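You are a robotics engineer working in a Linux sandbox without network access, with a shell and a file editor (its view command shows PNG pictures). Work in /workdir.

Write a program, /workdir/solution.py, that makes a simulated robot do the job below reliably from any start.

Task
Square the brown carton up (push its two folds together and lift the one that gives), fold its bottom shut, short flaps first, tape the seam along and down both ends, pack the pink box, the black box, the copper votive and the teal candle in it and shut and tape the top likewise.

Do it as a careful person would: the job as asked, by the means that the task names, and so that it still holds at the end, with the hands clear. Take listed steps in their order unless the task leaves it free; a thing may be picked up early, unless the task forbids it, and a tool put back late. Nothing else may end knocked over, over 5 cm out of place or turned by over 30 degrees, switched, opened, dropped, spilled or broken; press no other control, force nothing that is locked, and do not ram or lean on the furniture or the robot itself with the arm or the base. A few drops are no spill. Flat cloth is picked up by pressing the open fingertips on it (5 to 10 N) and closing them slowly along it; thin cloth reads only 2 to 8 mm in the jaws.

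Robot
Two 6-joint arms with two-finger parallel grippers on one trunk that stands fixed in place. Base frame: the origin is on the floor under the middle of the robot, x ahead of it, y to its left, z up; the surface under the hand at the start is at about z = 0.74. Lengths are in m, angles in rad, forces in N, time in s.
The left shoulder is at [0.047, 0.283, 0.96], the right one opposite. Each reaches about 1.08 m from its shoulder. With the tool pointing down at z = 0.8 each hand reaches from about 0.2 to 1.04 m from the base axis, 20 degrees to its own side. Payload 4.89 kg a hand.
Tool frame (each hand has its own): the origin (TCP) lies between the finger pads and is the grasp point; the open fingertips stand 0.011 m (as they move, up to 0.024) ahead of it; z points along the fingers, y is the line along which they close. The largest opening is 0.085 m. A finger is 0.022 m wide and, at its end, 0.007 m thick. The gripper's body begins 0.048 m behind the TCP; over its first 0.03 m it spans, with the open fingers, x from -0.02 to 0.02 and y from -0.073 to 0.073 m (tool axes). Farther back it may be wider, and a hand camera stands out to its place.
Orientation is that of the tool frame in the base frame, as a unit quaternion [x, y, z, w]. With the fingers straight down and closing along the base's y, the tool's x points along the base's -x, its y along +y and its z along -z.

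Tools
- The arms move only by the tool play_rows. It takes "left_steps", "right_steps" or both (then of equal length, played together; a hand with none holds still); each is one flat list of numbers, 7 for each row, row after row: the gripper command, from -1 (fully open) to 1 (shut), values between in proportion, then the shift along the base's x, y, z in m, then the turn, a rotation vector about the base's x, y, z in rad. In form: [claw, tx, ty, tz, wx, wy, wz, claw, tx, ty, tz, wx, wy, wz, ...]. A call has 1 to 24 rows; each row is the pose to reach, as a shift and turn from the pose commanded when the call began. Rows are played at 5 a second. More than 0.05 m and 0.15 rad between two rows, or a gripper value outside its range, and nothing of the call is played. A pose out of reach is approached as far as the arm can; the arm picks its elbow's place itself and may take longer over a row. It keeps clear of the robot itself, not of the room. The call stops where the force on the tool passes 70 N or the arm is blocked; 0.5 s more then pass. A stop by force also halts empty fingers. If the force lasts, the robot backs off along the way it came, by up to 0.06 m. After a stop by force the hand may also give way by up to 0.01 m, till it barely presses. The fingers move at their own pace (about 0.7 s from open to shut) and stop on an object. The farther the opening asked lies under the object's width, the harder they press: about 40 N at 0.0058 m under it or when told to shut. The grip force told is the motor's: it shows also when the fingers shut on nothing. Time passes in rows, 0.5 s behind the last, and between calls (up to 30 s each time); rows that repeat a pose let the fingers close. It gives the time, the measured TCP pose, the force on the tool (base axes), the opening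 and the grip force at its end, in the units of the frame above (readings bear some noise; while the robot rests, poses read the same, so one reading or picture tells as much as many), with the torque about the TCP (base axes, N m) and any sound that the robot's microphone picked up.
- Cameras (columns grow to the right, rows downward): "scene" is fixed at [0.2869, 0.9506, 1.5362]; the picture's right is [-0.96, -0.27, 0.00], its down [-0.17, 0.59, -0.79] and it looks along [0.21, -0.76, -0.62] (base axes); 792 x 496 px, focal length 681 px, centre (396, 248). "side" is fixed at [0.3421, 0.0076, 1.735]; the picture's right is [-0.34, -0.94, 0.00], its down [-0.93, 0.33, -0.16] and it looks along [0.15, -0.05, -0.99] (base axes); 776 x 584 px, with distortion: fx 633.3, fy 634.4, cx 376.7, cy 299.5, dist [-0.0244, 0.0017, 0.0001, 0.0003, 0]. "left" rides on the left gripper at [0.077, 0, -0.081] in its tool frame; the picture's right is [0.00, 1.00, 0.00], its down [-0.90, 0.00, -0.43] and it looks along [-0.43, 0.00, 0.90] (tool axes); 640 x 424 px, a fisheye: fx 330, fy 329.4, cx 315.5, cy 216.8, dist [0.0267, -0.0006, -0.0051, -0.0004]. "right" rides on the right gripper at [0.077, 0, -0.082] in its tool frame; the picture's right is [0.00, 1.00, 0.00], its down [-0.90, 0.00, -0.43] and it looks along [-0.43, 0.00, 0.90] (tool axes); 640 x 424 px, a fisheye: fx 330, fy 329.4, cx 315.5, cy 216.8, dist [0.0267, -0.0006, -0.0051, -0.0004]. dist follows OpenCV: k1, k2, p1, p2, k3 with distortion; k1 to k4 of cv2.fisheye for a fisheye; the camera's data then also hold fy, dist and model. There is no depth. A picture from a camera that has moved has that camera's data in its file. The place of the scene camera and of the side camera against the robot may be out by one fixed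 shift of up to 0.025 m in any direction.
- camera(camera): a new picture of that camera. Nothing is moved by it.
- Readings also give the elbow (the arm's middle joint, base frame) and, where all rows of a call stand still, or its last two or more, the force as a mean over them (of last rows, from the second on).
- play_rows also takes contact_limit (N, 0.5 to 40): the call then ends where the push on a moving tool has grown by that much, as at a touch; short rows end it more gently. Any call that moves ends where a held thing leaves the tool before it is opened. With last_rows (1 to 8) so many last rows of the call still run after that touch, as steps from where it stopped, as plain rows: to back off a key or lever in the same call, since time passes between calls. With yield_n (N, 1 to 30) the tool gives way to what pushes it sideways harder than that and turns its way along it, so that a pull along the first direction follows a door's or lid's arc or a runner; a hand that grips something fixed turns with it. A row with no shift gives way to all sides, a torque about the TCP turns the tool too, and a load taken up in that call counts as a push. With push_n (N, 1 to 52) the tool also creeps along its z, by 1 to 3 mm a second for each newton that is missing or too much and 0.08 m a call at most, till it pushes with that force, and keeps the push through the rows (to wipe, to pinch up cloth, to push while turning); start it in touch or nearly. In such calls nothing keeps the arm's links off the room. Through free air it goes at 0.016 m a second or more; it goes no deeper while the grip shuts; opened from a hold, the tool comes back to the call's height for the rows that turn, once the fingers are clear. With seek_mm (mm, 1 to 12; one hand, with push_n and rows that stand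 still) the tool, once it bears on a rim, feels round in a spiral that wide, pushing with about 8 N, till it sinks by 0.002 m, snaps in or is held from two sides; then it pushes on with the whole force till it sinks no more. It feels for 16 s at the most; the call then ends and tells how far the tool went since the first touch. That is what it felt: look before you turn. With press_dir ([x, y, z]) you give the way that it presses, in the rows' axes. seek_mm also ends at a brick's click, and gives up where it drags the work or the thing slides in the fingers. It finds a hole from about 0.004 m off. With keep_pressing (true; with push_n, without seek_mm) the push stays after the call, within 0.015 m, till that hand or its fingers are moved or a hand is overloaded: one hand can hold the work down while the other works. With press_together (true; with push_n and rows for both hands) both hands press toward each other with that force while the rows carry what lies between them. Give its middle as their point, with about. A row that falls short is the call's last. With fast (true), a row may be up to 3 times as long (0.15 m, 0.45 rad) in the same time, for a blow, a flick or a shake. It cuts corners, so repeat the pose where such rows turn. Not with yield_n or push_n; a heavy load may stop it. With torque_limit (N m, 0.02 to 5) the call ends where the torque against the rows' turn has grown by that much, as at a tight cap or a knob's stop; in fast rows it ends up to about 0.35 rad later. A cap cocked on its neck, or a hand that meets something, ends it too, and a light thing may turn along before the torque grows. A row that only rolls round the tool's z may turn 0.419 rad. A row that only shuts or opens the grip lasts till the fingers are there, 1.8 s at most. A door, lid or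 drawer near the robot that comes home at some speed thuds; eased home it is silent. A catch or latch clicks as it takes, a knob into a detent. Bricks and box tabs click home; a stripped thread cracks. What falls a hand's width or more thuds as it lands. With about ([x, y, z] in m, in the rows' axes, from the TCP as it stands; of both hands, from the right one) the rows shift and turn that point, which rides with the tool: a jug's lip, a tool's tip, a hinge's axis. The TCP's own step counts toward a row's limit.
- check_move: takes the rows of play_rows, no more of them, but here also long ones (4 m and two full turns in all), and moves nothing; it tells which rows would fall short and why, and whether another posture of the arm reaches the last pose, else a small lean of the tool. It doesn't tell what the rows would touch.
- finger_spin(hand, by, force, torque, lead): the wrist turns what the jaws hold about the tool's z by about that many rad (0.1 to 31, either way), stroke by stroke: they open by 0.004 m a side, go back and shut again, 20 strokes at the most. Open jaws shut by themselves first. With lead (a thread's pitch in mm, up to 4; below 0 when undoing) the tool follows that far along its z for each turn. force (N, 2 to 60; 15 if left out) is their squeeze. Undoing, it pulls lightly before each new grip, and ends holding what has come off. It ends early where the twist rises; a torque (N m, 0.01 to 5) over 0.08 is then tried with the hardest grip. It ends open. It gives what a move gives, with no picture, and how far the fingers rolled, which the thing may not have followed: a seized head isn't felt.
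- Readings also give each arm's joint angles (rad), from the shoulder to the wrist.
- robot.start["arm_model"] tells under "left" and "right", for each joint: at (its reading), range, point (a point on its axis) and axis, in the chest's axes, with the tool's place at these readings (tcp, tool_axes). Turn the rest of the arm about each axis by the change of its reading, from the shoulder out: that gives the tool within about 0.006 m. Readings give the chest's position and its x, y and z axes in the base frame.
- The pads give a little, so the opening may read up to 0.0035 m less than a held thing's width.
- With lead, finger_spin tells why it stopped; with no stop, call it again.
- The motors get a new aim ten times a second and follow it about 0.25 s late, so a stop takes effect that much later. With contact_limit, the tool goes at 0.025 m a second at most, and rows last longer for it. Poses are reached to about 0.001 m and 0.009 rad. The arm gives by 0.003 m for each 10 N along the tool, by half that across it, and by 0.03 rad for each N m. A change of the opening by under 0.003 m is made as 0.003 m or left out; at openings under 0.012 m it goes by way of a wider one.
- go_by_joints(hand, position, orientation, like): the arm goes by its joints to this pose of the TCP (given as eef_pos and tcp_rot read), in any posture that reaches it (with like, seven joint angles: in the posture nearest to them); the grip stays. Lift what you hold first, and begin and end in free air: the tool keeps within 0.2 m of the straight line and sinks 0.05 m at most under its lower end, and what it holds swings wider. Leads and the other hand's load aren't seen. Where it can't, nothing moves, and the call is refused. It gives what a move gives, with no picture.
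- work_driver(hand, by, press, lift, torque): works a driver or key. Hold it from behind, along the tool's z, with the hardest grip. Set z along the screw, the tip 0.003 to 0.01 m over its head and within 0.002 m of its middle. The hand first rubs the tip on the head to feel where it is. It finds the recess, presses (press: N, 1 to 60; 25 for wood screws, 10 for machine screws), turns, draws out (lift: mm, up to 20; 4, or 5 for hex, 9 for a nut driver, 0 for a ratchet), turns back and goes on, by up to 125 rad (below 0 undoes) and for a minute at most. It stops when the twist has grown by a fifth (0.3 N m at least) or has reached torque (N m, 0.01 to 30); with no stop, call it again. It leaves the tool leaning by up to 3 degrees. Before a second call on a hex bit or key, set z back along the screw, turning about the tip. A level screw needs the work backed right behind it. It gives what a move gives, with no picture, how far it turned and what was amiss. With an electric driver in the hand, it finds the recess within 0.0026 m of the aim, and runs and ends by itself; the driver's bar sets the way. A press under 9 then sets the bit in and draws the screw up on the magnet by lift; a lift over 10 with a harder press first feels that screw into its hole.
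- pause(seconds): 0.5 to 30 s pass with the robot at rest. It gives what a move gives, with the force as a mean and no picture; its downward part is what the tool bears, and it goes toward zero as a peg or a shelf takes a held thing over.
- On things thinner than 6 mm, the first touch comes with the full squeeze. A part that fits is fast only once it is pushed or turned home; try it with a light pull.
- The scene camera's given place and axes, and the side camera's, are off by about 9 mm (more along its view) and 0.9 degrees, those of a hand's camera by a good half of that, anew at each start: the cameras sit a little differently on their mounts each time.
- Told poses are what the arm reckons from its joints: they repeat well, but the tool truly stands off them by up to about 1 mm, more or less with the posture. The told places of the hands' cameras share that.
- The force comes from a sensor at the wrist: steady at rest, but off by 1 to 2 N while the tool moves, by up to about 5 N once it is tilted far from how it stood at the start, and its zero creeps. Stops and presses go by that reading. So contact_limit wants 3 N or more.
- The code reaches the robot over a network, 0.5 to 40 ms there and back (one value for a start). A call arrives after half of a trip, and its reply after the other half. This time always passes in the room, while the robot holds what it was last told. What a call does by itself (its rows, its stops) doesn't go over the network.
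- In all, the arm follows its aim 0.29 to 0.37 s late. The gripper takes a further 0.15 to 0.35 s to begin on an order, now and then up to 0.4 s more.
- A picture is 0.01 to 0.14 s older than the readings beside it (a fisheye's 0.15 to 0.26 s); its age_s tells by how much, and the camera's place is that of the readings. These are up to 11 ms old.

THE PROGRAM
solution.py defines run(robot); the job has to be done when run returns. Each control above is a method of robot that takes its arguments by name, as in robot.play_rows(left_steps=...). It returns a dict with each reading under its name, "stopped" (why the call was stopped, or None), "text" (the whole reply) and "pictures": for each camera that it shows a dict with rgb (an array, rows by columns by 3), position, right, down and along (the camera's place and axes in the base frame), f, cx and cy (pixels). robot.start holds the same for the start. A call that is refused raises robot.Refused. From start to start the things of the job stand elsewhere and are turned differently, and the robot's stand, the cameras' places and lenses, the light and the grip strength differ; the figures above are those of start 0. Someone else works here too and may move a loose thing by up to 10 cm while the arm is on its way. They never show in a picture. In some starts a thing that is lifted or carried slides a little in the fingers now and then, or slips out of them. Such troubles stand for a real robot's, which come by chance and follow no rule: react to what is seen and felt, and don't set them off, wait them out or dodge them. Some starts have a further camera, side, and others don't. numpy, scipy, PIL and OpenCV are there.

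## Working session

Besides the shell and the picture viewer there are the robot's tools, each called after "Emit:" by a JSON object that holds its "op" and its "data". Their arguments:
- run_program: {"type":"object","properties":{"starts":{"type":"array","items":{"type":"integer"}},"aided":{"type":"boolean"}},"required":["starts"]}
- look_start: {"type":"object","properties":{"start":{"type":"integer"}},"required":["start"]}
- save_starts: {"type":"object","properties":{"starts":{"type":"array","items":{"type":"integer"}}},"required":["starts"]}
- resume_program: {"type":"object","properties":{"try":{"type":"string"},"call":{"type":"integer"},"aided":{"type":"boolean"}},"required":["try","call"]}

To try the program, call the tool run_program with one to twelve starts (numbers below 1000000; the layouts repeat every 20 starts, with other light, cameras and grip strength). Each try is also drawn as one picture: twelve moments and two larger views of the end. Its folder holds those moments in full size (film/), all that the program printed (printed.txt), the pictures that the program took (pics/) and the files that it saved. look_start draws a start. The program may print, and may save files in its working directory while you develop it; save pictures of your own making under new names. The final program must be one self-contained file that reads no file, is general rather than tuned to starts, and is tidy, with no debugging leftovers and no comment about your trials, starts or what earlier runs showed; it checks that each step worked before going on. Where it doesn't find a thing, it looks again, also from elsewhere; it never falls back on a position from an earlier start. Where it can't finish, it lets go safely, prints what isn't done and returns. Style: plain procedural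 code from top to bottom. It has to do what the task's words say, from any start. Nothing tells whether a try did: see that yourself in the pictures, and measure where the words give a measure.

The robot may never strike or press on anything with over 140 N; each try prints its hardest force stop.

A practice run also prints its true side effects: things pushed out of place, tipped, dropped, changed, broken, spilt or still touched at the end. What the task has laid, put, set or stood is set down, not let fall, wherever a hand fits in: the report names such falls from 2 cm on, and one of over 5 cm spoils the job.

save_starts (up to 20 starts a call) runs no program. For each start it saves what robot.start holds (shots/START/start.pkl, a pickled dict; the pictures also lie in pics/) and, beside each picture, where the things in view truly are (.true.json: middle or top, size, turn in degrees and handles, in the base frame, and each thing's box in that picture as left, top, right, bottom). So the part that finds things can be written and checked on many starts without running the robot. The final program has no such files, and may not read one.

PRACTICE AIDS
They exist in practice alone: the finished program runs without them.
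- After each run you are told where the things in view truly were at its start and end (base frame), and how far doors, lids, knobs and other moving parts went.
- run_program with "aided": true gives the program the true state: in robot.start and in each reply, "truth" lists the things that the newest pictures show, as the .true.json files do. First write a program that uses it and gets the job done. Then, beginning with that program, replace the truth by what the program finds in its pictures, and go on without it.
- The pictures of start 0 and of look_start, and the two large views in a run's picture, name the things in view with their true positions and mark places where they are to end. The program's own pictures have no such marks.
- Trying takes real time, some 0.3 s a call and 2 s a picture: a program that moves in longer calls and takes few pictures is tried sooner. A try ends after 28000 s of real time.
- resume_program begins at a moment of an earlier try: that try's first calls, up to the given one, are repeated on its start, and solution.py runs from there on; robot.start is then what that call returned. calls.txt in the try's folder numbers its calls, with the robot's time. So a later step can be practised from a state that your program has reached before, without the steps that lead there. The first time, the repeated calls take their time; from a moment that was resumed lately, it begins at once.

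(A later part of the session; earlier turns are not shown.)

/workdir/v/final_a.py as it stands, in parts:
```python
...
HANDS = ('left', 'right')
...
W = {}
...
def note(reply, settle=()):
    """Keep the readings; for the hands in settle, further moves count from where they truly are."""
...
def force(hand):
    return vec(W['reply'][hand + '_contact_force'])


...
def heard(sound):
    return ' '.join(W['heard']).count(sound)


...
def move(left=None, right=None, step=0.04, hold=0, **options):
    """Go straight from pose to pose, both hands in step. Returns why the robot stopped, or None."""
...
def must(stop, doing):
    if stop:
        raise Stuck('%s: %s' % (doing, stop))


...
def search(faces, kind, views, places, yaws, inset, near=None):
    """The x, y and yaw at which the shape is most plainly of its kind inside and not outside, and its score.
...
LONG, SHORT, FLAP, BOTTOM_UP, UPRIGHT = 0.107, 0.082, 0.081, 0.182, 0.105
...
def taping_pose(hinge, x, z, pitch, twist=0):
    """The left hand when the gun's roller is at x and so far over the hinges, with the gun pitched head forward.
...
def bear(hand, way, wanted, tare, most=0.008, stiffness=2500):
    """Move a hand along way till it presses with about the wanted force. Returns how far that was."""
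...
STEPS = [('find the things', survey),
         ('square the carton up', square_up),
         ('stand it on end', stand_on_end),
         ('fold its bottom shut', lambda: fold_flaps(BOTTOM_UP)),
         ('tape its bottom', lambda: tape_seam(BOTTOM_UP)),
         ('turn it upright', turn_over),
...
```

View /workdir/v/a.png

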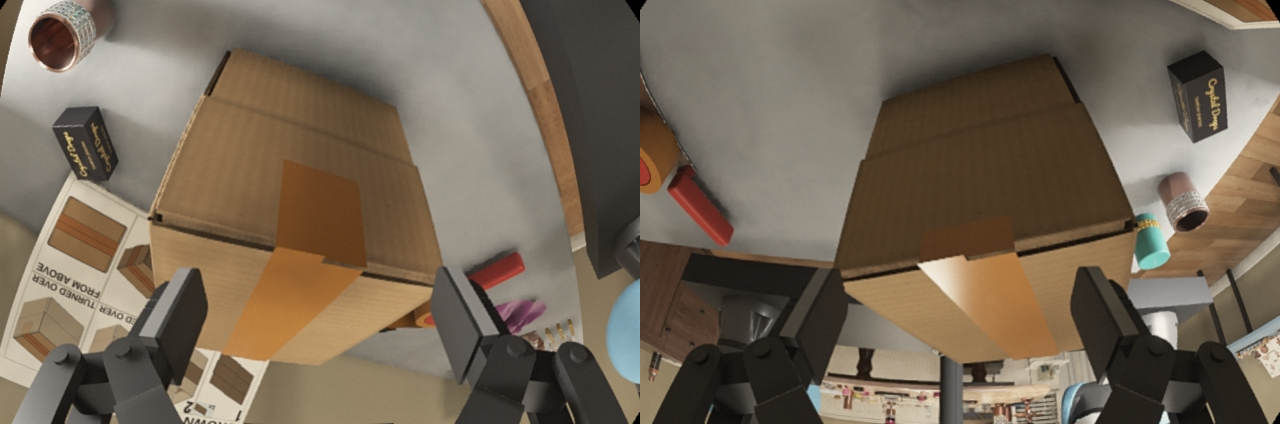

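```bash
cd /workdir && cat lg; ./lg 062_start304 4 4 | sed -n 1,75p | cut -c1-220
```

```text
#!/usr/bin/env python3
"""lg RUN [FIRST [LAST]] [-q]: compact log"""
import sys,glob,re
a=[x for x in sys.argv[1:] if x[0]!='-']; q='-q' in sys.argv
d=sorted(glob.glob('/workdir/runs/'+a[0]))[-1]; lo=int(a[1]) if len(a)>1 else 0; hi=int(a[2]) if len(a)>2 else (lo if len(a)>1 else 99)
k=-1; out=[]; last={}; lt=None
for l in open(d+'/log.txt'):
    l=l.rstrip()
    m=re.search(r'===== (\d+)',l)
    if m: k=int(m[1])
    if not lo<=k<=hi or l.startswith(('    ~','  File "/nix')) or l.strip().startswith(('~','^')): continue
    l=re.sub(r'; the commanded pose.*| \(the readings.*','',l).replace('the force on the tool changed by as much as was asked','TOUCH').replace('stopped in row','@').replace(', ',',')
    l=re.sub(r'stops so far[^|]*\|?','',l); l=re.sub(r' +',' ',l)
    if ' . l[' in l:
        if q and '@' not in l and 'heard' not in l: continue
        for h in 'lr':
            m=re.search(h+r'\[([^]]*)\] F\[([^]]*)\] o(\d+)(g\d+)?',l); p=list(map(float,(m[1]+','+m[2]+','+m[3]).split(',')))
            if h in last and max(abs(x-y) for x,y in zip(p,last[h]))<1.6: l=l.replace(m[0],'')
            else: last[h]=p; l=l.replace(m[0],'%s[%s] F%s o%s'%(h,m[1],','.join('%d'%round(x) for x in p[3:6]),m[3]+(m[4] or '')))
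        out.append(re.sub(r' +',' ',l.replace(' . ',' '))[:200])
    elif ' pic ' in l:
        t=l.split('TRUE')[1] if 'TRUE' in l else ''
        t=re.sub(r' (bw|rw)=\d+| \w[tb]f=0(?= |$)','',t)
        if 'scene' in l:
            if t!=lt and out: out[-1]+=' >>'+t
        elif t!=lt or not q: out.append(' '.join(l.split()[:4])+(t if t!=lt else ''))
        lt=t
    elif 'gun off' in l: out[-1]+=' G'+re.sub(r'.*gun off|twist |lean |\[[^]]*\]$','',l)
    else: out.append(l[:200])
print('\n'.join(out))
 159.9 ===== 4 tape its bottom
 159.9 gun slant 5 [0.024]
 164.7 l[384,388,879] F1,0,0 o60 r[504,21,944] F-2,-2,12 o61g2
164.7 pic 18 left [0.416,0.074,0.871] -157.0 90 bbf=90 fbf=90 ftf=2 lbf=89 lw=87 rbf=89
 164.7 gun [ 0.438 0.418 11.357] 0.854 0.786
 166.0 l[386,390,814] F0,-1,0 o60 
 168.5 l[390,390,769] F1,0,0 o60 
 170.5 l[390,390,769] F1,0,0 o22g15 
 173.3 l[390,390,854] F0,0,-3 o22g15 
 175.1 
 176.9 l[390,390,939] F1,0,-5 o22g38 
 181.7 l[372,162,1088] F2,2,-4 o22g38 
 184.3 l[398,96,1087] F2,4,-3 o22g38 
 185.6 l[389,120,1148] F2,2,-4 o22g38  G [ 4. -1. 4.] -0.2 -0.7 
185.6 pic 19 left G [ 4. -0. 3.] -0.8 -0.4 
185.6 pic 20 left
 189.9 l[236,-92,1110] F2,3,-3 o22g38 
 191.9 l[248,-86,1054] F2,3,-3 o22g38 
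 193.1 l[251,-85,1053] F1,2,-3 o22g38 
 194.3 l[253,-84,1054] F2,2,-3 o22g38 
 195.6 l[257,-82,1053] F1,2,-3 o22g38 
 196.8 
 198.0 l[258,-82,1054] F-2,0,-3 o22g38 r[505,21,944] F0,0,12 o61g3
 199.2 r[505,21,944] F3,0,10 o61g3
 199.2 wall -0.121 3.5 6.057
 201.1 l[257,-82,1073] F-3,1,-3 o22g38 heard: rip
 204.3 l[280,-73,1129] F2,2,-3 o22g38 heard: rip
 207.3 l[326,-55,1142] F2,2,-3 o22g38 
 207.3 tape heard 1 0 True
 208.7 l[325,-54,1135] F2,3,-1 o22g38 
 209.9 l[325,-54,1134] F2,2,4 o22g38 heard: rip
 212.0 l[360,-40,1136] F0,2,5 o22g38 heard: rip
 214.0 l[395,-26,1136] F1,2,6 o22g38 heard: rip
 214.0 tape heard 3 0 True
 215.4 r[546,-82,979] F0,0,-1 o66
 217.8 r[452,-87,971] F2,2,-1 o0
 219.9 r[452,-87,944] F-2,2,20 o0
 222.5 l[450,-3,1136] F1,2,4 o22g38 heard: rip
 225.9 l[534,31,1132] F1,2,5 o22g38 heard: rip,rip
 228.7 l[593,54,1114] F1,3,5 o22g38 heard: rip
 231.6 l[647,76,1083] F1,3,4 o22g38 heard: rip
 232.8 
 234.0 l[648,76,1083] F2,4,6 o22g38 
 236.6 l[688,93,1081] F1,3,-4 o22g38 heard: rip
 236.6 tape heard 6 0 True
 237.8 l[688,94,1071] F2,4,-3 o22g38 
 239.1 l[686,92,1071] F2,4,-3 o22g38 
 240.3 l[683,91,1071] F2,4,-3 o22g38 
 241.5 l[680,90,1071] F4,4,-3 o22g38 
 242.7 
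 244.0 l[681,91,1071] F7,5,-3 o22g39 heard: rip
 245.2 l[682,92,1074] F10,8,4 o22g39 r[452,-88,944] F-2,0,20 o0 heard: rip
 245.2 wall 0.125 5.5 9.401
 245.2 tape heard 2 0 True
 248.0 l[680,90,1016] F4,5,-3 o22g38 r[451,-88,944] F-8,-2,20 o0
 248.0 near,top,beyond,far -0.121 0.009 0.134 0.125
 250.0 l[660,82,1033] F6,5,-3 o22g38 
 251.7 l[650,78,1044] F6,5,-5 o22g38 heard: snap
 253.0 l[648,77,1044] F2,3,-3 o22g38 r[451,-88,944] F-6,-1,20 o0 G [ 2. -1. 10.] 7.3 -1.0 
253.0 pic 21 left [0.406,0.07,0.871] -154.0 90 bbf=90 btf=-1 fbf=90 lbf=90 lw=87 rbf=90
 255.6 l[690,94,1129] F2,3,-3 o22g38 
 261.2 l[390,391,939] F1,-1,-4 o22g38  G [ 7. -1. -2.] -9.4 0.4 
261.2 pic 22 left [0.407,0.07,0.871] -154.0 90 bbf=90 btf=-1 fbf=90 lbf=89 lw=87 rbf=89
 261.2 slide 0.016
 264.6 l[391,391,795] F0,0,-1 o22g38 
 266.2 l[391,390,770] F0,0,4 o22g38 
 268.7 l[390,390,770] F0,0,0 o61 
 270.1 l[387,390,867] F0,0,-1 o61 
 273.4 l[383,104,1129] F0,1,0 o61 
273.4 pic 23 left
 275.9 l[480,116,1128] F0,0,0 o61 
275.9 pic 24 left
 275.9 bottom shut [ 0.442 -0.005 27.14 4.114 89.999 90. 90. 90.062] 0.516 0.742
 275.9 gun slant 5 [0.027]
 280.7 l[385,390,879] F0,0,0 o61 
```

```bash
cd /workdir && cat t_f.py; python3 t_f.py 06[012] 2>&1 | tail -70
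```

```text
import glob,re,sys
for d in sorted(sum([glob.glob('runs/%s_start*'%a) for a in sys.argv[1:]],[])):
    L=open(d+'/log.txt').read().split('\n'); o=[]
    for i,l in enumerate(L):
        m=re.search(r' wall (0\.\d+) (\S+) (\S+)',l)
        if m and 'near, top' in L[i+3]:
            g=re.search(r' o(\d+)(g\d+)',L[i+2]); j=next(k for k in range(i+4,i+12) if 'snap' in L[k] or k==i+11)
            o.append('t%s F%.0f %s+%d o%s%s c%d'%(m[2],float(m[3]),L[i+1].split()[3],L[i+2].count('rip'),g[1],g[2],j-i-3))
    if o: print(d[5:].replace('_start','/'),' | '.join(o))
060/139 t3.5 F7 2+1 o22g39 c2
061/200 t11 F6 1+1 o26g28 c1 | t11 F7 1+2 o26g28 c1
061/203 t5.5 F6 1+1 o23g31 c2 | t5.5 F6 1+2 o24g31 c1
061/205 t5.5 F7 1+1 o24g31 c1 | t3.5 F6 1+2 o23g32 c1
061/207 t5.5 F7 1+1 o23g39 c2 | t3.5 F7 1+2 o22g39 c1
061/208 t11 F6 1+1 o26g25 c1 | t8 F7 1+2 o25g26 c1
061/209 t3.5 F6 1+1 o22g40 c2 | t2 F6 1+2 o22g39 c1
061/211 t3.5 F6 1+1 o23g33 c2 | t3.5 F7 1+2 o22g33 c1
061/213 t3.5 F7 1+1 o22g40 c2 | t3.5 F7 1+2 o22g40 c1
061/216 t11 F5 1+1 o26g24 c1 | t11 F5 1+2 o26g23 c1
061/218 t5.5 F7 2+0 o22g32 c2 | t5.5 F7 2+1 o22g32 c2 | t8 F7 1+2 o24g33 c1
062/301 t11 F3 1+1 o27g22 c1 | t11 F3 1+2 o27g22 c1
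062/302 t3.5 F7 1+1 o22g42 c2 | t3.5 F7 1+2 o22g42 c1
062/304 t5.5 F9 2+0 o22g38 c2 | t11 F0 2+1 o26g39 c8 | t5.5 F7 2+0 o22g39 c2 | t5.5 F10 2+0 o22g38 c2
062/306 t11 F6 1+1 o26g27 c1 | t8 F6 1+2 o25g27 c1
062/310 t11 F4 1+1 o27g21 c1 | t11 F4 1+2 o27g22 c1
062/312 t11 F4 1+1 o27g22 c1 | t11 F4 1+2 o27g23 c1
062/314 t2 F6 1+1 o22g44 c2
062/315 t3.5 F8 1+1 o22g35 c2 | t3.5 F7 1+2 o22g34 c1
062/317 t8 F6 1+1 o25g28 c1 | t8 F6 1+2 o25g27 c1
062/319 t11 F5 1+1 o27g26 c1 | t11 F5 1+2 o27g25 c1
```

```bash
cd /workdir && ./lg 062_start310 4 9 | grep -B9 -A1 "tape heard 0 0 False" | cut -c1-150; echo; cat > t_n.py <<'E'
import glob,re,sys
for d in sorted(sum([glob.glob('runs/%s_start*'%a) for a in sys.argv[1:]],[])):
    L=open(d+'/log.txt').read().split('\n'); o=[]
    for i,l in enumerate(L):
        m=re.search(r' wall (-0\.\d+) (\S+) (\S+)',l)
        if m:
            j=next(k for k in range(i+1,i+12) if 'tape heard' in L[k] or k==i+11)
            g=re.search(r' o(\d+)(g\d+)?',L[i+1]); f=lambda k:[float(x) for x in re.search(r'F\[([^]]*)\]',L[k])[1].split(',')]
            o.append('x%s t%s F%.0f %s o%s%s'%(m[1],m[2],float(m[3]),''.join(str(L[k].count('rip')) for k in range(i-2,j) if ' . ' in L[k]),g[1],g[2]))
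    if o: print(d[5:].replace('_start','/'),' | '.join(o))
E
python3 t_n.py '06[012]'
```

```text
 304.4 
 305.7 
 306.9 
 308.1 l[191,-59,1054] F-2,0,-1 o22g21 r[467,13,945] F0,0,11 o61g3
 309.3 l[191,-58,1054] F-3,0,0 o24g22 
 309.3 wall -0.115 11 5.069
 311.2 l[190,-59,1072] F-3,0,-1 o24g22 
 314.4 l[215,-53,1129] F2,1,-1 o22g21 
 317.4 l[262,-41,1142] F1,1,-1 o22g21 
 317.4 tape heard 0 0 False G [ 8. -0. -4.] -9.2 0.1 
317.4 pic 24 left [0.387,0.079,0.871] -166.0 90 bbf=90 fbf=90 ftf=2 lbf=89 lw=87 rbf=89
--
 380.7 l[207,-55,1053] F0,1,0 o22g22 
 382.0 l[209,-55,1053] F0,1,-1 o22g22 
 383.2 l[207,-55,1053] F-3,0,-1 o22g22 
 384.4 
 385.7 l[207,-55,1054] F-4,0,-1 o24g22 
 385.7 wall -0.121 5.5 6.135
 387.5 l[208,-55,1072] F-4,1,-1 o24g22 
 390.7 l[231,-48,1129] F2,1,-1 o22g21 
 393.8 l[279,-37,1142] F2,2,-1 o22g21 
 393.8 tape heard 0 0 False G [ 8. -0. -4.] -9.9 0.2 
393.8 pic 31 left [0.387,0.078,0.871] -165.0 90 bbf=90 fbf=90 ftf=2 lbf=89 lw=87 rbf=89
--
 874.3 
 875.5 l[200,-30,978] F-2,0,-1 o23g21 
 876.7 r[466,7,866] F-1,-2,13 o61g5
 878.0 l[199,-30,979] F-3,0,-1 o25g22 
 879.2 l[199,-30,979] F-3,0,0 o27g21 
 879.2 wall -0.119 11 5.003
 880.8 l[199,-30,994] F-4,1,-1 o27g22 
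 884.0 l[224,-26,1052] F2,1,-1 o22g20 
 887.1 l[273,-20,1066] F2,2,-1 o22g20 
 887.1 tape heard 0 0 False G [10. -0. -3.] -7.9 -0.0 
887.1 pic 62 left [0.385,0.081,0.792] 8.0 90 bbf=90 btf=90 fbf=90 ftf=90 ltf=89 rbf=89 rtf=89

060/139 x-0.121 t3.5 F7 00110 o22g40 | x-0.122 t3.5 F6 110 o22g40
061/200 x-0.118 t3.5 F6 10110 o23g28 | x-0.121 t8 F7 00110 o24g28
061/203 x-0.12 t5.5 F7 00110 o23g31 | x-0.12 t3.5 F6 10110 o23g31
061/205 x-0.122 t3.5 F6 00000 o22g32 | x-0.121 t3.5 F7 00110 o22g32 | x-0.126 t5.5 F6 00110 o23g32
061/207 x-0.119 t3.5 F7 10110 o22g38 | x-0.124 t5.5 F7 00110 o23g39
061/208 x-0.119 t5.5 F6 00110 o24g26 | x-0.119 t5.5 F6 00000 o24g26 | x-0.121 t11 F5 00110 o26g26
061/209 x-0.119 t3.5 F6 00110 o22g40 | x-0.122 t5.5 F7 00110 o23g39
061/211 x-0.122 t3.5 F6 00110 o22g32 | x-0.122 t5.5 F7 00110 o23g33
061/213 x-0.121 t3.5 F6 00110 o22g39 | x-0.123 t5.5 F7 00110 o23g40
061/216 x-0.122 t11 F5 00110 o26g23 | x-0.122 t11 F6 00120 o26g24
061/218 x-0.12 t5.5 F7 01110 o23g33 | x-0.121 t5.5 F7 00110 o23g33 | x-0.123 t5.5 F6 00110 o23g34
062/301 x-0.12 t11 F4 00110 o26g22 | x-0.123 t11 F5 00110 o26g22
062/302 x-0.122 t3.5 F6 00110 o22g42 | x-0.123 t3.5 F6 10110 o22g42
062/304 x-0.121 t3.5 F6 00110 o22g38 | x-0.123 t5.5 F8 01110 o23g39 | x-0.122 t3.5 F7 00110 o22g39 | x-0.12 t3.5 F6 10110 o22g39
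062/306 x-0.123 t8 F6 00110 o24g28 | x-0.124 t8 F7 00110 o24g28
062/310 x-0.115 t11 F5 00000 o24g22 | x-0.121 t5.5 F6 00000 o24g22 | x-0.121 t11 F4 00110 o26g22 | x-0.119 t11 F5 00000 o27g22 | x-0.12 t11 F5 00110 o27g21
062/312 x-0.119 t11 F5 00110 o26g23 | x-0.123 t11 F6 00110 o26g22
062/314 x-0.121 t3.5 F6 00110 o22g44
062/315 x-0.118 t3.5 F7 00110 o22g34 | x-0.12 t3.5 F6 10110 o22g35
062/317 x-0.12 t5.5 F6 00110 o24g28 | x-0.121 t11 F7 00110 o26g28
062/319 x-0.121 t11 F6 00110 o26g26 | x-0.125 t8 F6 00110 o24g26
```

```bash
cd /workdir && cat > t_n2.py <<'E'
import glob,re,sys
for d in sorted(sum([glob.glob('runs/%s_start*'%a) for a in sys.argv[1:]],[])):
    L=open(d+'/log.txt').read().split('\n'); est=tr=G=None
    for i,l in enumerate(L):
        m=re.search(r'(bottom|top) shut \[([^]]*)\]',l)
        if m: est=[float(x) for x in m[2].split()]
        m=re.search(r'TRUE \[([^]]*)\] (\S+) .* lw=(\d+)',l)
        if m: tr=(float(m[2]),int(m[3]))
        m=re.search(r'gun off (\[[^]]*\]) twist (\S+) lean (\S+)',l)
        if m: G=m.groups()
        m=re.search(r' wall (-0\.\d+) (\S+) (\S+)',l)
        if m:
            j=next(k for k in range(i+1,i+12) if 'tape heard' in L[k] or k==i+11)
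            f=lambda k:[float(x) for x in re.search(r'F\[([^]]*)\]',L[k])[1].split(',')]
            ok='True' in L[j]
            print(d[5:].replace('_start','/'),'ok  ' if ok else 'FAIL','x%s t%s F%.1f'%(m[1],m[2],float(m[3])),'yaw %.1f shear %.1f'%(est[2],est[3]),'dyaw %.1f'%((tr[0]-est[2]+90)%180-90),'lw',tr[1],G,f(i-1),f(i+1))
E
python3 t_n2.py '06[12]' | cut -c1-170
```

```text
061/200 ok   x-0.118 t3.5 F6.2 yaw 12.1 shear 1.8 dyaw -0.1 lw 87 ('[-2. -1.  0.]', '1.5', '-0.3') [-9.4, 2.7, -3.1] [-8.8, 3.2, -4.2]
061/200 ok   x-0.121 t8 F6.9 yaw 8.6 shear -3.6 dyaw -0.6 lw 87 ('[-0. -2.  0.]', '0.1', '-0.5') [-9.9, 2.8, -2.4] [-9.3, 3.3, -3.5]
061/203 ok   x-0.12 t5.5 F6.7 yaw 22.9 shear 3.7 dyaw 0.1 lw 87 ('[-2. -1.  1.]', '1.8', '-0.6') [-1.8, -1.0, -7.4] [-1.0, -0.2, -8.0]
061/203 ok   x-0.12 t3.5 F6.2 yaw 17.1 shear -0.9 dyaw -1.1 lw 87 ('[-3.  0.  0.]', '1.0', '0.0') [-1.3, -0.6, -8.0] [-0.6, 0.4, -8.6]
061/205 FAIL x-0.122 t3.5 F6.2 yaw 13.1 shear 1.4 dyaw -0.1 lw 87 ('[ 5. -1.  1.]', '1.0', '-0.6') [-5.1, -3.9, -4.7] [-5.3, -4.6, -5.2]
061/205 ok   x-0.121 t3.5 F6.7 yaw 13.6 shear 2.1 dyaw -0.6 lw 87 ('[ 6. -1.  3.]', '0.7', '-0.2') [-5.5, -4.9, -5.6] [-4.9, -3.6, -4.9]
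061/205 ok   x-0.126 t5.5 F6.3 yaw 9.3 shear -3.2 dyaw -1.3 lw 87 ('[ 7. -0.  2.]', '0.0', '-0.1') [-5.0, -4.5, -5.7] [-4.4, -4.1, -6.0]
061/207 ok   x-0.119 t3.5 F6.6 yaw 19.5 shear 2.8 dyaw 0.5 lw 87 ('[ 2. -1.  0.]', '0.6', '-0.8') [-6.7, -4.2, -3.4] [-5.5, -3.5, -4.9]
061/207 ok   x-0.124 t5.5 F7.0 yaw 17.0 shear -2.5 dyaw -1.0 lw 87 ('[ 3. -0.  0.]', '0.7', '-0.1') [-7.4, -4.6, -3.7] [-7.2, -4.9, -3.8]
061/208 ok   x-0.119 t5.5 F6.2 yaw 20.3 shear 2.7 dyaw 0.7 lw 87 ('[ 6. -1.  2.]', '-0.7', '-0.7') [-5.6, -4.1, -4.9] [-4.8, -2.5, -5.7]
061/208 FAIL x-0.119 t5.5 F6.4 yaw 16.2 shear -2.6 dyaw -1.2 lw 87 ('[ 4. -1.  2.]', '-0.0', '-0.9') [-6.8, -4.3, -5.7] [-5.9, -4.0, -6.7]
061/208 ok   x-0.121 t11 F5.4 yaw 16.3 shear -2.8 dyaw -1.3 lw 87 ('[ 7. -1.  2.]', '-1.2', '-0.2') [-5.9, -3.5, -4.9] [-6.8, -2.9, -5.2]
061/209 ok   x-0.119 t3.5 F6.5 yaw 21.1 shear 2.8 dyaw -0.1 lw 87 ('[ 3. -1. -0.]', '0.4', '-1.0') [-5.2, -3.8, -4.1] [-4.7, -2.6, -5.5]
061/209 ok   x-0.122 t5.5 F6.8 yaw 18.2 shear -2.0 dyaw -1.2 lw 87 ('[ 4. -0. -1.]', '0.2', '-0.2') [-5.8, -3.9, -4.7] [-6.0, -4.0, -5.6]
061/211 ok   x-0.122 t3.5 F6.3 yaw 3.9 shear 2.3 dyaw 0.1 lw 87 ('[ 4. -0.  1.]', '1.5', '-0.1') [-6.9, 0.6, -3.9] [-6.9, 1.2, -5.5]
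061/211 ok   x-0.122 t5.5 F6.6 yaw 0.4 shear -3.3 dyaw -0.4 lw 87 ('[6. 0. 2.]', '-0.8', '-0.2') [-8.0, 0.8, -3.3] [-6.8, 1.0, -4.8]
061/213 ok   x-0.121 t3.5 F6.1 yaw 19.2 shear 2.5 dyaw 0.8 lw 87 ('[ 1. -1.  2.]', '0.9', '-0.4') [-5.1, 0.7, -3.6] [-4.3, 0.8, -3.8]
061/213 ok   x-0.123 t5.5 F7.2 yaw 16.5 shear -2.5 dyaw -0.5 lw 87 ('[ 3. -1.  1.]', '-0.9', '-0.6') [-5.1, 0.2, -3.5] [-3.9, 0.7, -4.3]
061/216 ok   x-0.122 t11 F5.4 yaw 19.3 shear 2.9 dyaw 0.7 lw 87 ('[ 6. -1.  4.]', '-0.4', '-0.7') [-2.5, -4.8, -3.4] [-2.9, -3.8, -3.8]
061/216 ok   x-0.122 t11 F5.8 yaw 16.6 shear -2.6 dyaw -0.6 lw 87 ('[ 7. -0.  1.]', '-0.1', '-0.6') [-3.4, -4.6, -3.5] [-2.9, -2.9, -4.6]
061/218 ok   x-0.12 t5.5 F6.6 yaw 12.0 shear 1.5 dyaw 0.0 lw 87 ('[ 3. -1.  0.]', '1.7', '-0.3') [-7.5, 0.3, -5.1] [-7.2, 0.8, -5.7]
061/218 ok   x-0.121 t5.5 F6.8 yaw 21.5 shear 3.6 dyaw -0.5 lw 87 ('[ 5. -1. -1.]', '-0.3', '-0.2') [-7.3, 0.0, -4.3] [-7.0, 0.0, -5.1]
061/218 ok   x-0.123 t5.5 F6.5 yaw 8.7 shear -3.5 dyaw -0.7 lw 87 ('[ 5. -1.  0.]', '0.1', '-0.7') [-6.8, 0.3, -4.2] [-6.3, 1.2, -5.6]
062/301 ok   x-0.12 t11 F4.2 yaw 26.1 shear 3.3 dyaw -0.1 lw 87 ('[1. 1. 0.]', '2.2', '-0.4') [-4.3, -4.0, -4.2] [-4.4, -3.6, -4.5]
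062/301 ok   x-0.123 t11 F5.3 yaw 9.0 shear -3.4 dyaw -1.0 lw 87 ('[ 1. -1. -0.]', '1.2', '-1.0') [-6.1, -4.2, -3.1] [-6.2, -3.3, -2.6]
062/302 ok   x-0.122 t3.5 F6.3 yaw 21.5 shear 2.2 dyaw -0.5 lw 87 ('[ 5. -0.  2.]', '0.0', '-0.3') [-2.2, -0.3, -8.6] [-2.2, -0.2, -8.7]
062/302 ok   x-0.123 t3.5 F6.0 yaw 16.7 shear -2.6 dyaw -0.7 lw 87 ('[ 6. -0.  1.]', '-0.9', '-0.2') [-2.3, -0.5, -9.2] [-2.8, -0.5, -8.2]
062/304 ok   x-0.121 t3.5 F6.1 yaw 22.1 shear 2.8 dyaw 0.9 lw 87 ('[ 4. -0.  3.]', '-0.8', '-0.4') [-3.8, -0.2, -3.1] [-3.4, 0.7, -3.4]
062/304 ok   x-0.123 t5.5 F8.0 yaw 27.1 shear 4.1 dyaw -1.1 lw 87 ('[ 5. -0.  3.]', '-1.8', '0.2') [-5.2, -1.8, -3.8] [-4.7, -0.6, -5.0]
062/304 ok   x-0.122 t3.5 F7.4 yaw 28.1 shear 4.0 dyaw -1.1 lw 87 ('[ 5. -0.  3.]', '-1.8', '-0.3') [-4.3, -1.4, -3.6] [-4.3, -1.3, -4.9]
062/304 ok   x-0.12 t3.5 F6.2 yaw 33.1 shear 3.8 dyaw -1.1 lw 87 ('[ 3. -1.  1.]', '-1.9', '-0.7') [-3.2, -1.7, -4.2] [-4.0, -1.3, -4.6]
062/306 ok   x-0.123 t8 F6.4 yaw 12.5 shear 1.5 dyaw 0.5 lw 87 ('[ 7. -1. -1.]', '1.5', '-0.7') [-6.4, -3.3, -3.6] [-5.9, -1.8, -4.0]
062/306 ok   x-0.124 t8 F6.8 yaw 7.6 shear -3.6 dyaw -0.6 lw 87 ('[ 4. -0.  2.]', '-1.3', '-0.2') [-5.5, -1.1, -3.9] [-4.6, -0.7, -5.9]
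062/310 FAIL x-0.115 t11 F5.1 yaw 14.1 shear 17.3 dyaw -0.1 lw 87 ('[ 6. -1.  2.]', '0.3', '-0.8') [-2.8, 0.0, 0.2] [-2.9, -0.2, -1.0]
062/310 FAIL x-0.121 t5.5 F6.1 yaw 14.3 shear 1.6 dyaw -0.3 lw 87 ('[ 5. -1.  2.]', '0.6', '-0.3') [-4.4, -0.1, -0.7] [-3.6, 0.8, -1.0]
062/310 ok   x-0.121 t11 F4.2 yaw 14.0 shear 2.9 dyaw 1.0 lw 87 ('[ 4. -1.  1.]', '0.3', '-0.5') [-2.4, -0.3, -0.4] [-1.6, 1.1, -1.1]
062/310 FAIL x-0.119 t11 F5.0 yaw 7.7 shear -3.5 dyaw -0.7 lw 87 ('[ 5. -1.  1.]', '0.5', '-0.6') [-3.3, -0.2, 0.5] [-3.9, 0.6, -1.3]
062/310 ok   x-0.12 t11 F5.0 yaw 7.6 shear -3.5 dyaw -0.6 lw 87 ('[ 5. -1.  1.]', '0.1', '-0.5') [-3.0, -0.2, -0.3] [-2.2, -0.1, -1.4]
062/312 ok   x-0.119 t11 F4.9 yaw 14.1 shear 2.4 dyaw -0.1 lw 87 ('[-1. -1. -0.]', '2.3', '-0.8') [-4.6, -2.6, -5.2] [-4.3, -1.6, -5.4]
062/312 ok   x-0.123 t11 F5.8 yaw 8.7 shear -3.6 dyaw -0.7 lw 87 ('[ 2. -0. -1.]', '1.4', '-0.3') [-5.6, -3.0, -4.8] [-4.9, -1.9, -5.4]
062/314 ok   x-0.121 t3.5 F6.4 yaw 12.1 shear 2.4 dyaw -0.1 lw 87 ('[ 3. -1.  1.]', '1.3', '-0.5') [-7.5, 0.0, -5.1] [-7.7, -0.1, -6.8]
062/315 ok   x-0.118 t3.5 F7.1 yaw 20.0 shear 3.0 dyaw -0.0 lw 87 ('[ 2. -1.  0.]', '0.8', '-0.4') [-6.1, 0.8, -7.2] [-4.9, 2.1, -7.9]
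062/315 ok   x-0.12 t3.5 F6.3 yaw 17.2 shear -2.5 dyaw -1.2 lw 87 ('[ 3. -0. -0.]', '-0.2', '-0.3') [-6.7, 2.1, -6.9] [-6.4, 2.1, -7.2]
062/317 ok   x-0.12 t5.5 F6.3 yaw 20.9 shear 2.8 dyaw 0.1 lw 87 ('[ 1. -1.  1.]', '2.2', '-0.5') [-5.1, -2.2, -4.5] [-3.9, -1.0, -5.2]
062/317 ok   x-0.121 t11 F6.7 yaw 17.1 shear -3.0 dyaw -1.1 lw 87 ('[  1.  -1. -13.]', '5.7', '-0.5') [-5.5, -2.2, -5.5] [-5.0, -1.8, -6.3]
062/319 ok   x-0.121 t11 F6.2 yaw 21.3 shear 3.1 dyaw -0.3 lw 87 ('[ 6. -1.  2.]', '1.0', '-0.8') [-4.8, -4.9, -6.7] [-4.4, -4.2, -6.9]
062/319 ok   x-0.125 t8 F6.4 yaw 17.1 shear -2.5 dyaw -0.1 lw 87 ('[ 7. -0.  1.]', '-0.3', '-0.6') [-5.0, -3.5, -5.7] [-3.8, -3.6, -6.8]
```

```bash
cd /workdir && cat mk; ./lg 061_start205 4 4 | sed -n 1,32p | cut -c1-120; grep -n "" runs/061_start205/calls.txt | sed -n '1,3p'; awk '{print}' runs/061_start205/calls.txt | sed -n '75,110p' | cut -c1-100
```

```text
#!/usr/bin/env python3
"""mk LAST [RUNDIR FIRST] | mk final"""
import sys,pickle,glob,subprocess,base64,zlib,re
a=sys.argv[1:]
s=''.join(open(f).read() for f in sorted(glob.glob('/workdir/src/p[0-9]*.py')))
if a[0]=='final':
    s=re.sub(r'\n *trace\(.*','',s).rstrip()+'\n'
else:
    state,first=None,0
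    if len(a)>1:
        d=glob.glob('/workdir/runs/%s*'%a[1])[0]; first=int(a[2]); Wd=pickle.load(open(d+'/state.pkl','rb'))[first]
        c=[l.split() for l in open(d+'/calls.txt')]; c=[x for x in c if float(x[1])<=Wd['reply']['time']+.051 and x[3]!='camera'][-1]
        print('resume',d.split('/')[-1],'call',c); state=base64.b64encode(zlib.compress(pickle.dumps(Wd)))
    s+='\nSTATE, FIRST, LAST, SPY = %r, %d, %d, [%s]\n'%(state,first,int(a[0])+1,__import__('os').environ.get('SPY',''))+open('/workdir/src/x_dev.py').read()+(open('/workdir/'+__import__('os').environ['EXP']).read() if 'EXP' in __import__('os').environ else '')
open('/workdir/solution.py','w').write(s); compile(s,'solution.py','exec'); subprocess.run('date')
 267.0 ===== 4 tape its bottom
 267.0 gun slant 20 [0.014]
 271.7 l[429,442,876] F1,-1,0 o60 r[566,29,944] F-2,-1,11 o61g3
271.7 pic 25 left [0.487,0.099,0.871] -167.0 90 bbf=90 fbf=90 ftf=3 lbf=89 lw=87 rbf=89
 271.7 gun [ 0.495 0.475 10.26 ] 0.878 0.833
 273.1 l[432,446,811] F0,-2,0 o60 
 275.5 l[447,448,769] F1,-1,0 o60 
 277.5 l[447,448,769] F1,-1,3 o22g9 
 279.4 l[447,448,803] F0,-1,-3 o22g10 
 281.0 
 283.2 l[446,448,939] F1,-1,-5 o22g32 
 284.5 
 289.1 l[458,192,1088] F1,-3,-5 o22g32 
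 291.8 l[474,122,1088] F0,-1,-6 o22g31 
 293.0 l[468,147,1147] F0,-3,-5 o22g31  G [ 5. -1. 1.] 1.0 -0.4 
293.0 pic 26 left G [ 5. -1. 1.] 1.0 -0.6 
293.0 pic 27 left
 297.2 l[284,-38,1110] F1,-3,-4 o22g31 
 299.3 l[296,-35,1054] F1,-3,-5 o22g31 
 300.5 l[299,-34,1053] F0,-3,-5 o22g31 
 301.7 l[301,-34,1054] F1,-3,-5 o22g31 
 303.0 l[304,-33,1054] F0,-3,-5 o22g31 
 304.2 
 305.4 l[304,-33,1054] F-3,-4,-5 o22g31 r[567,30,944] F1,-1,11 o61g3
 306.7 l[304,-33,1054] F-5,-4,-5 o22g31 r[568,30,944] F2,0,11 o61g3
 306.7 wall -0.122 3.5 6.243
 308.5 l[304,-33,1072] F-5,-5,-5 o22g32 
 311.8 l[329,-27,1129] F1,-2,-5 o22g31 r[567,30,944] F0,0,12 o61g3
 314.8 l[376,-16,1143] F1,-3,-5 o22g31 
 314.8 tape heard 0 0 False G [ 8. -0. -3.] -4.8 0.4 
314.8 pic 28 left [0.488,0.099,0.871] -167.0 90 bbf=90 fbf=90 ftf=3 lbf=89 lw=87 rbf=89
 316.7 l[376,-16,1228] F1,-3,-5 o22g31 
1:1 1.3 s play_rows
2:2 3.5 s play_rows
3:3 3.6 s camera
75 176.3 s play_rows
76 181.4 s play_rows
77 181.4 s camera
78 181.5 s camera
79 191.8 s play_rows
80 195.0 s play_rows
81 197.2 s play_rows
82 202.7 s play_rows
83 204.7 s play_rows
84 207.0 s play_rows
85 208.2 s play_rows
86 212.7 s play_rows
87 216.3 s play_rows
88 216.3 s camera
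89 216.4 s camera
90 224.0 s play_rows
91 225.0 s play_rows
92 229.3 s play_rows
93 230.7 s play_rows
94 233.0 s play_rows
95 236.2 s play_rows
96 237.4 s play_rows
97 241.4 s play_rows
98 242.8 s play_rows
99 247.1 s play_rows
100 248.9 s play_rows
101 250.1 s play_rows
102 254.3 s play_rows
103 255.9 s play_rows
104 260.1 s play_rows
105 262.0 s play_rows
106 264.4 s play_rows
107 264.5 s camera
108 267.0 s play_rows
109 267.0 s camera
110 271.7 s play_rows
```

```bash
cd /workdir && cat > e_n.py <<'E'


def again(hinge):
    note(W['robot'].start, HANDS)
    W['grip'].update(left=0, right=0.06)
    frame = W['things']['carton']
    ahead = frame[:3, 0]
    def roll(*points, step=0.006):
        must(move(left=[frame @ taping_pose(hinge, *point) for point in points], step=step, hold=2), 'taping')
    z = -0.047 if hinge == BOTTOM_UP else -0.044
    for pitch, most in VARS:
        roll((-0.135, -0.028, pitch))
        W['heard'] = []
        x = -0.133
        roll((x, z, pitch), step=0.012)
        tare = force('left')
        x += bear('left', ahead, 2.6, tare, 0.024, 800)
        for twist in (2, 3.5, 5.5, 8, 11):
            roll((x, z, pitch, twist))
            if (tare - force('left')) @ ahead > most:
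                break
        f = (tare - force('left')) @ ahead
        roll((x, -0.028, pitch, twist))
        print('pitch', pitch, 'x %.3f' % x, twist, 'F %.1f' % f, 'rips', heard('rip'))
        if heard('rip'):
            break
    raise SystemExit


VARS = [(15, 6), (15, 6), (19, 6), (11, 6), (15, 8)]
STEPS[4] = ('again', lambda: again(BOTTOM_UP))
STEPS[9] = ('again', lambda: again(UPRIGHT))
E
EXP=e_n.py ./mk 4 061_start205 4; grep -n " 308.5 s" runs/061_start205/calls.txt; ./lg 061_start208 9 9 | grep -B4 "tape heard 0 0 F" | cut -c1-100
```

```text
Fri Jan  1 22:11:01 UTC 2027
resume 061_start205 call ['108', '267.0', 's', 'play_rows']
132:132 308.5 s play_rows
 660.5 wall -0.119 5.5 6.416
 662.4 l[273,-14,995] F-6,-4,-7 o24g26 
 665.6 l[298,-7,1052] F0,-2,-5 o22g25 
 668.6 l[343,7,1066] F0,-3,-6 o22g26 r[530,63,865] F2,-1,10 o62g4
 668.6 tape heard 0 0 False G [ 7. -0. -6.] -11.3 0.2 
```

Emit:
{"op": "resume_program", "data": {"try": "061_start205", "call": 132, "aided": true}}

```text
start 205: the program ran to its end; ended at 318 s after 9 calls; force stops 0; side effects: carton back bottom is still touched; carton front bottom is still touched; tape gun is still touched; picture: runs/065_start205/film.png
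truly, at the start (base frame, m): brown carton middle [0.495, 0.26, 0.742], turned -90.0 degrees; pink box middle [0.611, -0.085, 0.763], turned -166.0 degrees; brown carton inside top [0.45, 0.26, 0.823], turned -90.0 degrees; black box middle [0.465, -0.051, 0.757], turned 179.0 degrees; copper votive middle [0.5, -0.142, 0.771], turned -64.0 degrees; teal candle middle [0.411, -0.194, 0.773], turned -132.0 degrees; red tape gun middle [0.499, 0.474, 0.769], turned 10.0 degrees; brown carton right wall middle [0.495, 0.075, 0.745], turned to 2.0 degrees (shut 90.0, open 0.0); brown carton back top flap middle [0.586, 0.1, 0.751], turned to 0.0 degrees (shut 90.0, open 0.0); brown carton left top flap middle [0.582, 0.285, 0.748], turned to 0.0 degrees (shut 90.0, open 0.0); brown carton left wall middle [0.495, 0.285, 0.748], turned to 2.0 degrees (shut 90.0, open 0.0); brown carton back wall middle [0.495, 0.1, 0.751], turned to 178.0 degrees (shut 90.0, open 0.0); brown carton front top flap middle [0.586, 0.26, 0.742], turned to 0.0 degrees (shut 90.0, open 0.0); brown carton right bottom flap middle [0.408, 0.075, 0.745], turned to -0.0 degrees (shut 90.0, open 0.0); brown carton left bottom flap middle [0.408, 0.285, 0.748], turned to 0.0 degrees (shut 90.0, open 0.0); brown carton back bottom flap middle [0.404, 0.1, 0.751], turned to 0.0 degrees (shut 90.0, open 0.0)
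truly, at the end (base frame, m): brown carton middle [0.489, 0.099, 0.872], turned -167.0 degrees; pink box middle [0.66, -0.14, 0.763], turned -90.0 degrees; brown carton inside top [0.508, 0.019, 0.916], turned -167.0 degrees; black box middle [0.766, -0.111, 0.757], turned 90.0 degrees; copper votive middle [0.496, -0.168, 0.771], turned -18.0 degrees; teal candle middle [0.411, -0.194, 0.773], turned -132.0 degrees; brown carton left bottom flap middle [0.569, 0.035, 0.918], turned to 89.7 degrees (shut 90.0, open 0.0); brown carton front bottom flap middle [0.498, 0.059, 0.922], turned to 90.0 degrees (shut 90.0, open 0.0); brown carton back bottom flap middle [0.511, -0.022, 0.922], turned to 90.0 degrees (shut 90.0, open 0.0); brown carton left wall middle [0.609, 0.043, 0.871], turned to 87.6 degrees (shut 90.0, open 0.0); red tape gun middle [0.303, -0.035, 1.009], turned -1.0 degrees; brown carton back wall middle [0.52, -0.062, 0.872], turned to 92.4 degrees (shut 90.0, open 0.0); brown carton right bottom flap middle [0.441, 0.002, 0.919], turned to 89.7 degrees (shut 90.0, open 0.0); brown carton left top flap middle [0.608, 0.043, 0.784], turned to -0.0 degrees (shut 90.0, open 0.0); brown carton right wall middle [0.401, -0.006, 0.872], turned to 87.6 degrees (shut 90.0, open 0.0); brown carton front top flap middle [0.489, 0.097, 0.78], turned to 2.9 degrees (shut 90.0, open 0.0)
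truly, parts that move: brown carton right wall turns from 90 (shut) to 0 (open) degrees: 2 at the start, 2 to 135 on the way, 87.6 at the end; brown carton back top flap turns from 90 (shut) to 0 (open) degrees: 0 at the start, 0 to 2.4 on the way, 0.3 at the end; brown carton left top flap turns from 90 (shut) to 0 (open) degrees: 0 at the start, 0 to 0 on the way, -0 at the end; brown carton left wall turns from 90 (shut) to 0 (open) degrees: 2 at the start, 2 to 135 on the way, 87.6 at the end; brown carton back wall turns from 90 (shut) to 0 (open) degrees: 178 at the start, 45 to 178 on the way, 92.4 at the end; brown carton front top flap turns from 90 (shut) to 0 (open) degrees: 0 at the start, 0 to 3.2 on the way, 2.9 at the end; brown carton right bottom flap turns from 90 (shut) to 0 (open) degrees: -0 at the start, -0.4 to 91.4 on the way, 89.7 at the end; brown carton left bottom flap turns from 90 (shut) to 0 (open) degrees: 0 at the start, 0 to 91.4 on the way, 89.7 at the end
pitch 15 x -0.126 3.5 F 7.1 rips 1
FAILED 4 again SystemExit() t=318
```

```bash
cd /workdir && EXP=e_n.py ./mk 9 062_start310 9; grep " 880.8 s" runs/062_start310/calls.txt; grep " 662.4 s" runs/061_start208/calls.txt;  grep " 311.2 s" runs/062_start310/calls.txt
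```

```text
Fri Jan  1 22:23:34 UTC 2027
resume 062_start310 call ['364', '831.4', 's', 'play_rows']
393 880.8 s play_rows
290 662.4 s play_rows
135 311.2 s play_rows
```

Emit:
{"op": "resume_program", "data": {"try": "062_start310", "call": 393, "aided": false}}

```text
start 310: the program ran to its end; ended at 895 s after 12 calls; force stops 0; side effects: carton back top is still touched; carton front top is still touched; tape gun is still touched; picture: runs/066_start310/film.png
truly, at the start (base frame, m): brown carton middle [0.456, 0.314, 0.742], turned -94.0 degrees; pink box middle [0.517, -0.006, 0.763], turned 13.0 degrees; brown carton inside top [0.412, 0.317, 0.823], turned -94.0 degrees; black box middle [0.648, -0.021, 0.757], turned 14.0 degrees; copper votive middle [0.474, -0.113, 0.771], turned 135.0 degrees; teal candle middle [0.39, -0.036, 0.773], turned 108.0 degrees; red tape gun middle [0.437, 0.551, 0.769], turned 13.0 degrees; video lamp switch middle [0.7, -0.352, 1.033], slid to 0.008 (shut 0.0, open 0.008); brown carton right top flap middle [0.53, 0.123, 0.745], turned to -0.0 degrees (shut 90.0, open 0.0); brown carton back top flap middle [0.536, 0.148, 0.751], turned to 0.0 degrees (shut 90.0, open 0.0); brown carton right wall middle [0.443, 0.129, 0.745], turned to 2.0 degrees (shut 90.0, open 0.0); brown carton left top flap middle [0.545, 0.332, 0.748], turned to 0.0 degrees (shut 90.0, open 0.0); brown carton back wall middle [0.445, 0.154, 0.751], turned to 178.0 degrees (shut 90.0, open 0.0); brown carton left wall middle [0.458, 0.339, 0.748], turned to 2.0 degrees (shut 90.0, open 0.0); brown carton front top flap middle [0.547, 0.307, 0.742], turned to 0.0 degrees (shut 90.0, open 0.0); carton leaflet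 middle [0.758, 0.256, 0.873], turned -83.0 degrees
truly, at the end (base frame, m): brown carton middle [0.385, 0.081, 0.792], turned 8.0 degrees; pink box middle [0.433, 0.033, 0.77], turned 98.0 degrees; brown carton inside top [0.396, 0.0, 0.748], turned 8.0 degrees; black box middle [0.369, -0.033, 0.764], turned 98.0 degrees; copper votive middle [0.444, -0.042, 0.778], turned -6.0 degrees; teal candle middle [0.356, 0.042, 0.78], turned -94.0 degrees; brown carton right top flap middle [0.465, 0.008, 0.839], turned to 89.7 degrees (shut 90.0, open 0.0); brown carton back top flap middle [0.408, -0.04, 0.843], turned to 90.0 degrees (shut 90.0, open 0.0); brown carton right wall middle [0.505, 0.015, 0.792], turned to 87.6 degrees (shut 90.0, open 0.0); brown carton front top flap middle [0.391, 0.041, 0.843], turned to 90.0 degrees (shut 90.0, open 0.0); red tape gun middle [0.193, -0.032, 0.93], turned -12.0 degrees; brown carton back wall middle [0.414, -0.08, 0.792], turned to 92.4 degrees (shut 90.0, open 0.0); brown carton left top flap middle [0.334, -0.007, 0.839], turned to 89.7 degrees (shut 90.0, open 0.0); brown carton back bottom flap middle [0.408, -0.04, 0.742], turned to 90.0 degrees (shut 90.0, open 0.0); brown carton front bottom flap middle [0.391, 0.041, 0.742], turned to 90.0 degrees (shut 90.0, open 0.0); brown carton left bottom flap middle [0.334, -0.007, 0.745], turned to 89.7 degrees (shut 90.0, open 0.0)
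truly, parts that move: video lamp switch slides from 0 (shut) to 8 (open) mm: 8 at the start, 8 to 8 on the way, 8 at the end; brown carton right top flap turns from 90 (shut) to 0 (open) degrees: -0 at the start, -46.9 to 90.2 on the way, 89.7 at the end; brown carton back top flap turns from 90 (shut) to 0 (open) degrees: 0 at the start, -45.6 to 90 on the way, 90 at the end; brown carton right wall turns from 90 (shut) to 0 (open) degrees: 2 at the start, 2 to 135 on the way, 87.6 at the end; brown carton left top flap turns from 90 (shut) to 0 (open) degrees: 0 at the start, -44.7 to 90.9 on the way, 89.7 at the end; brown carton back wall turns from 90 (shut) to 0 (open) degrees: 178 at the start, 45 to 178 on the way, 92.4 at the end; brown carton left wall turns from 90 (shut) to 0 (open) degrees: 2 at the start, 2 to 135 on the way, 87.6 at the end; brown carton front top flap turns from 90 (shut) to 0 (open) degrees: 0 at the start, -45.4 to 90.3 on the way, 90 at the end
pitch 15 x -0.128 11 F 6.1 rips 2
FAILED 9 again SystemExit() t=895
```

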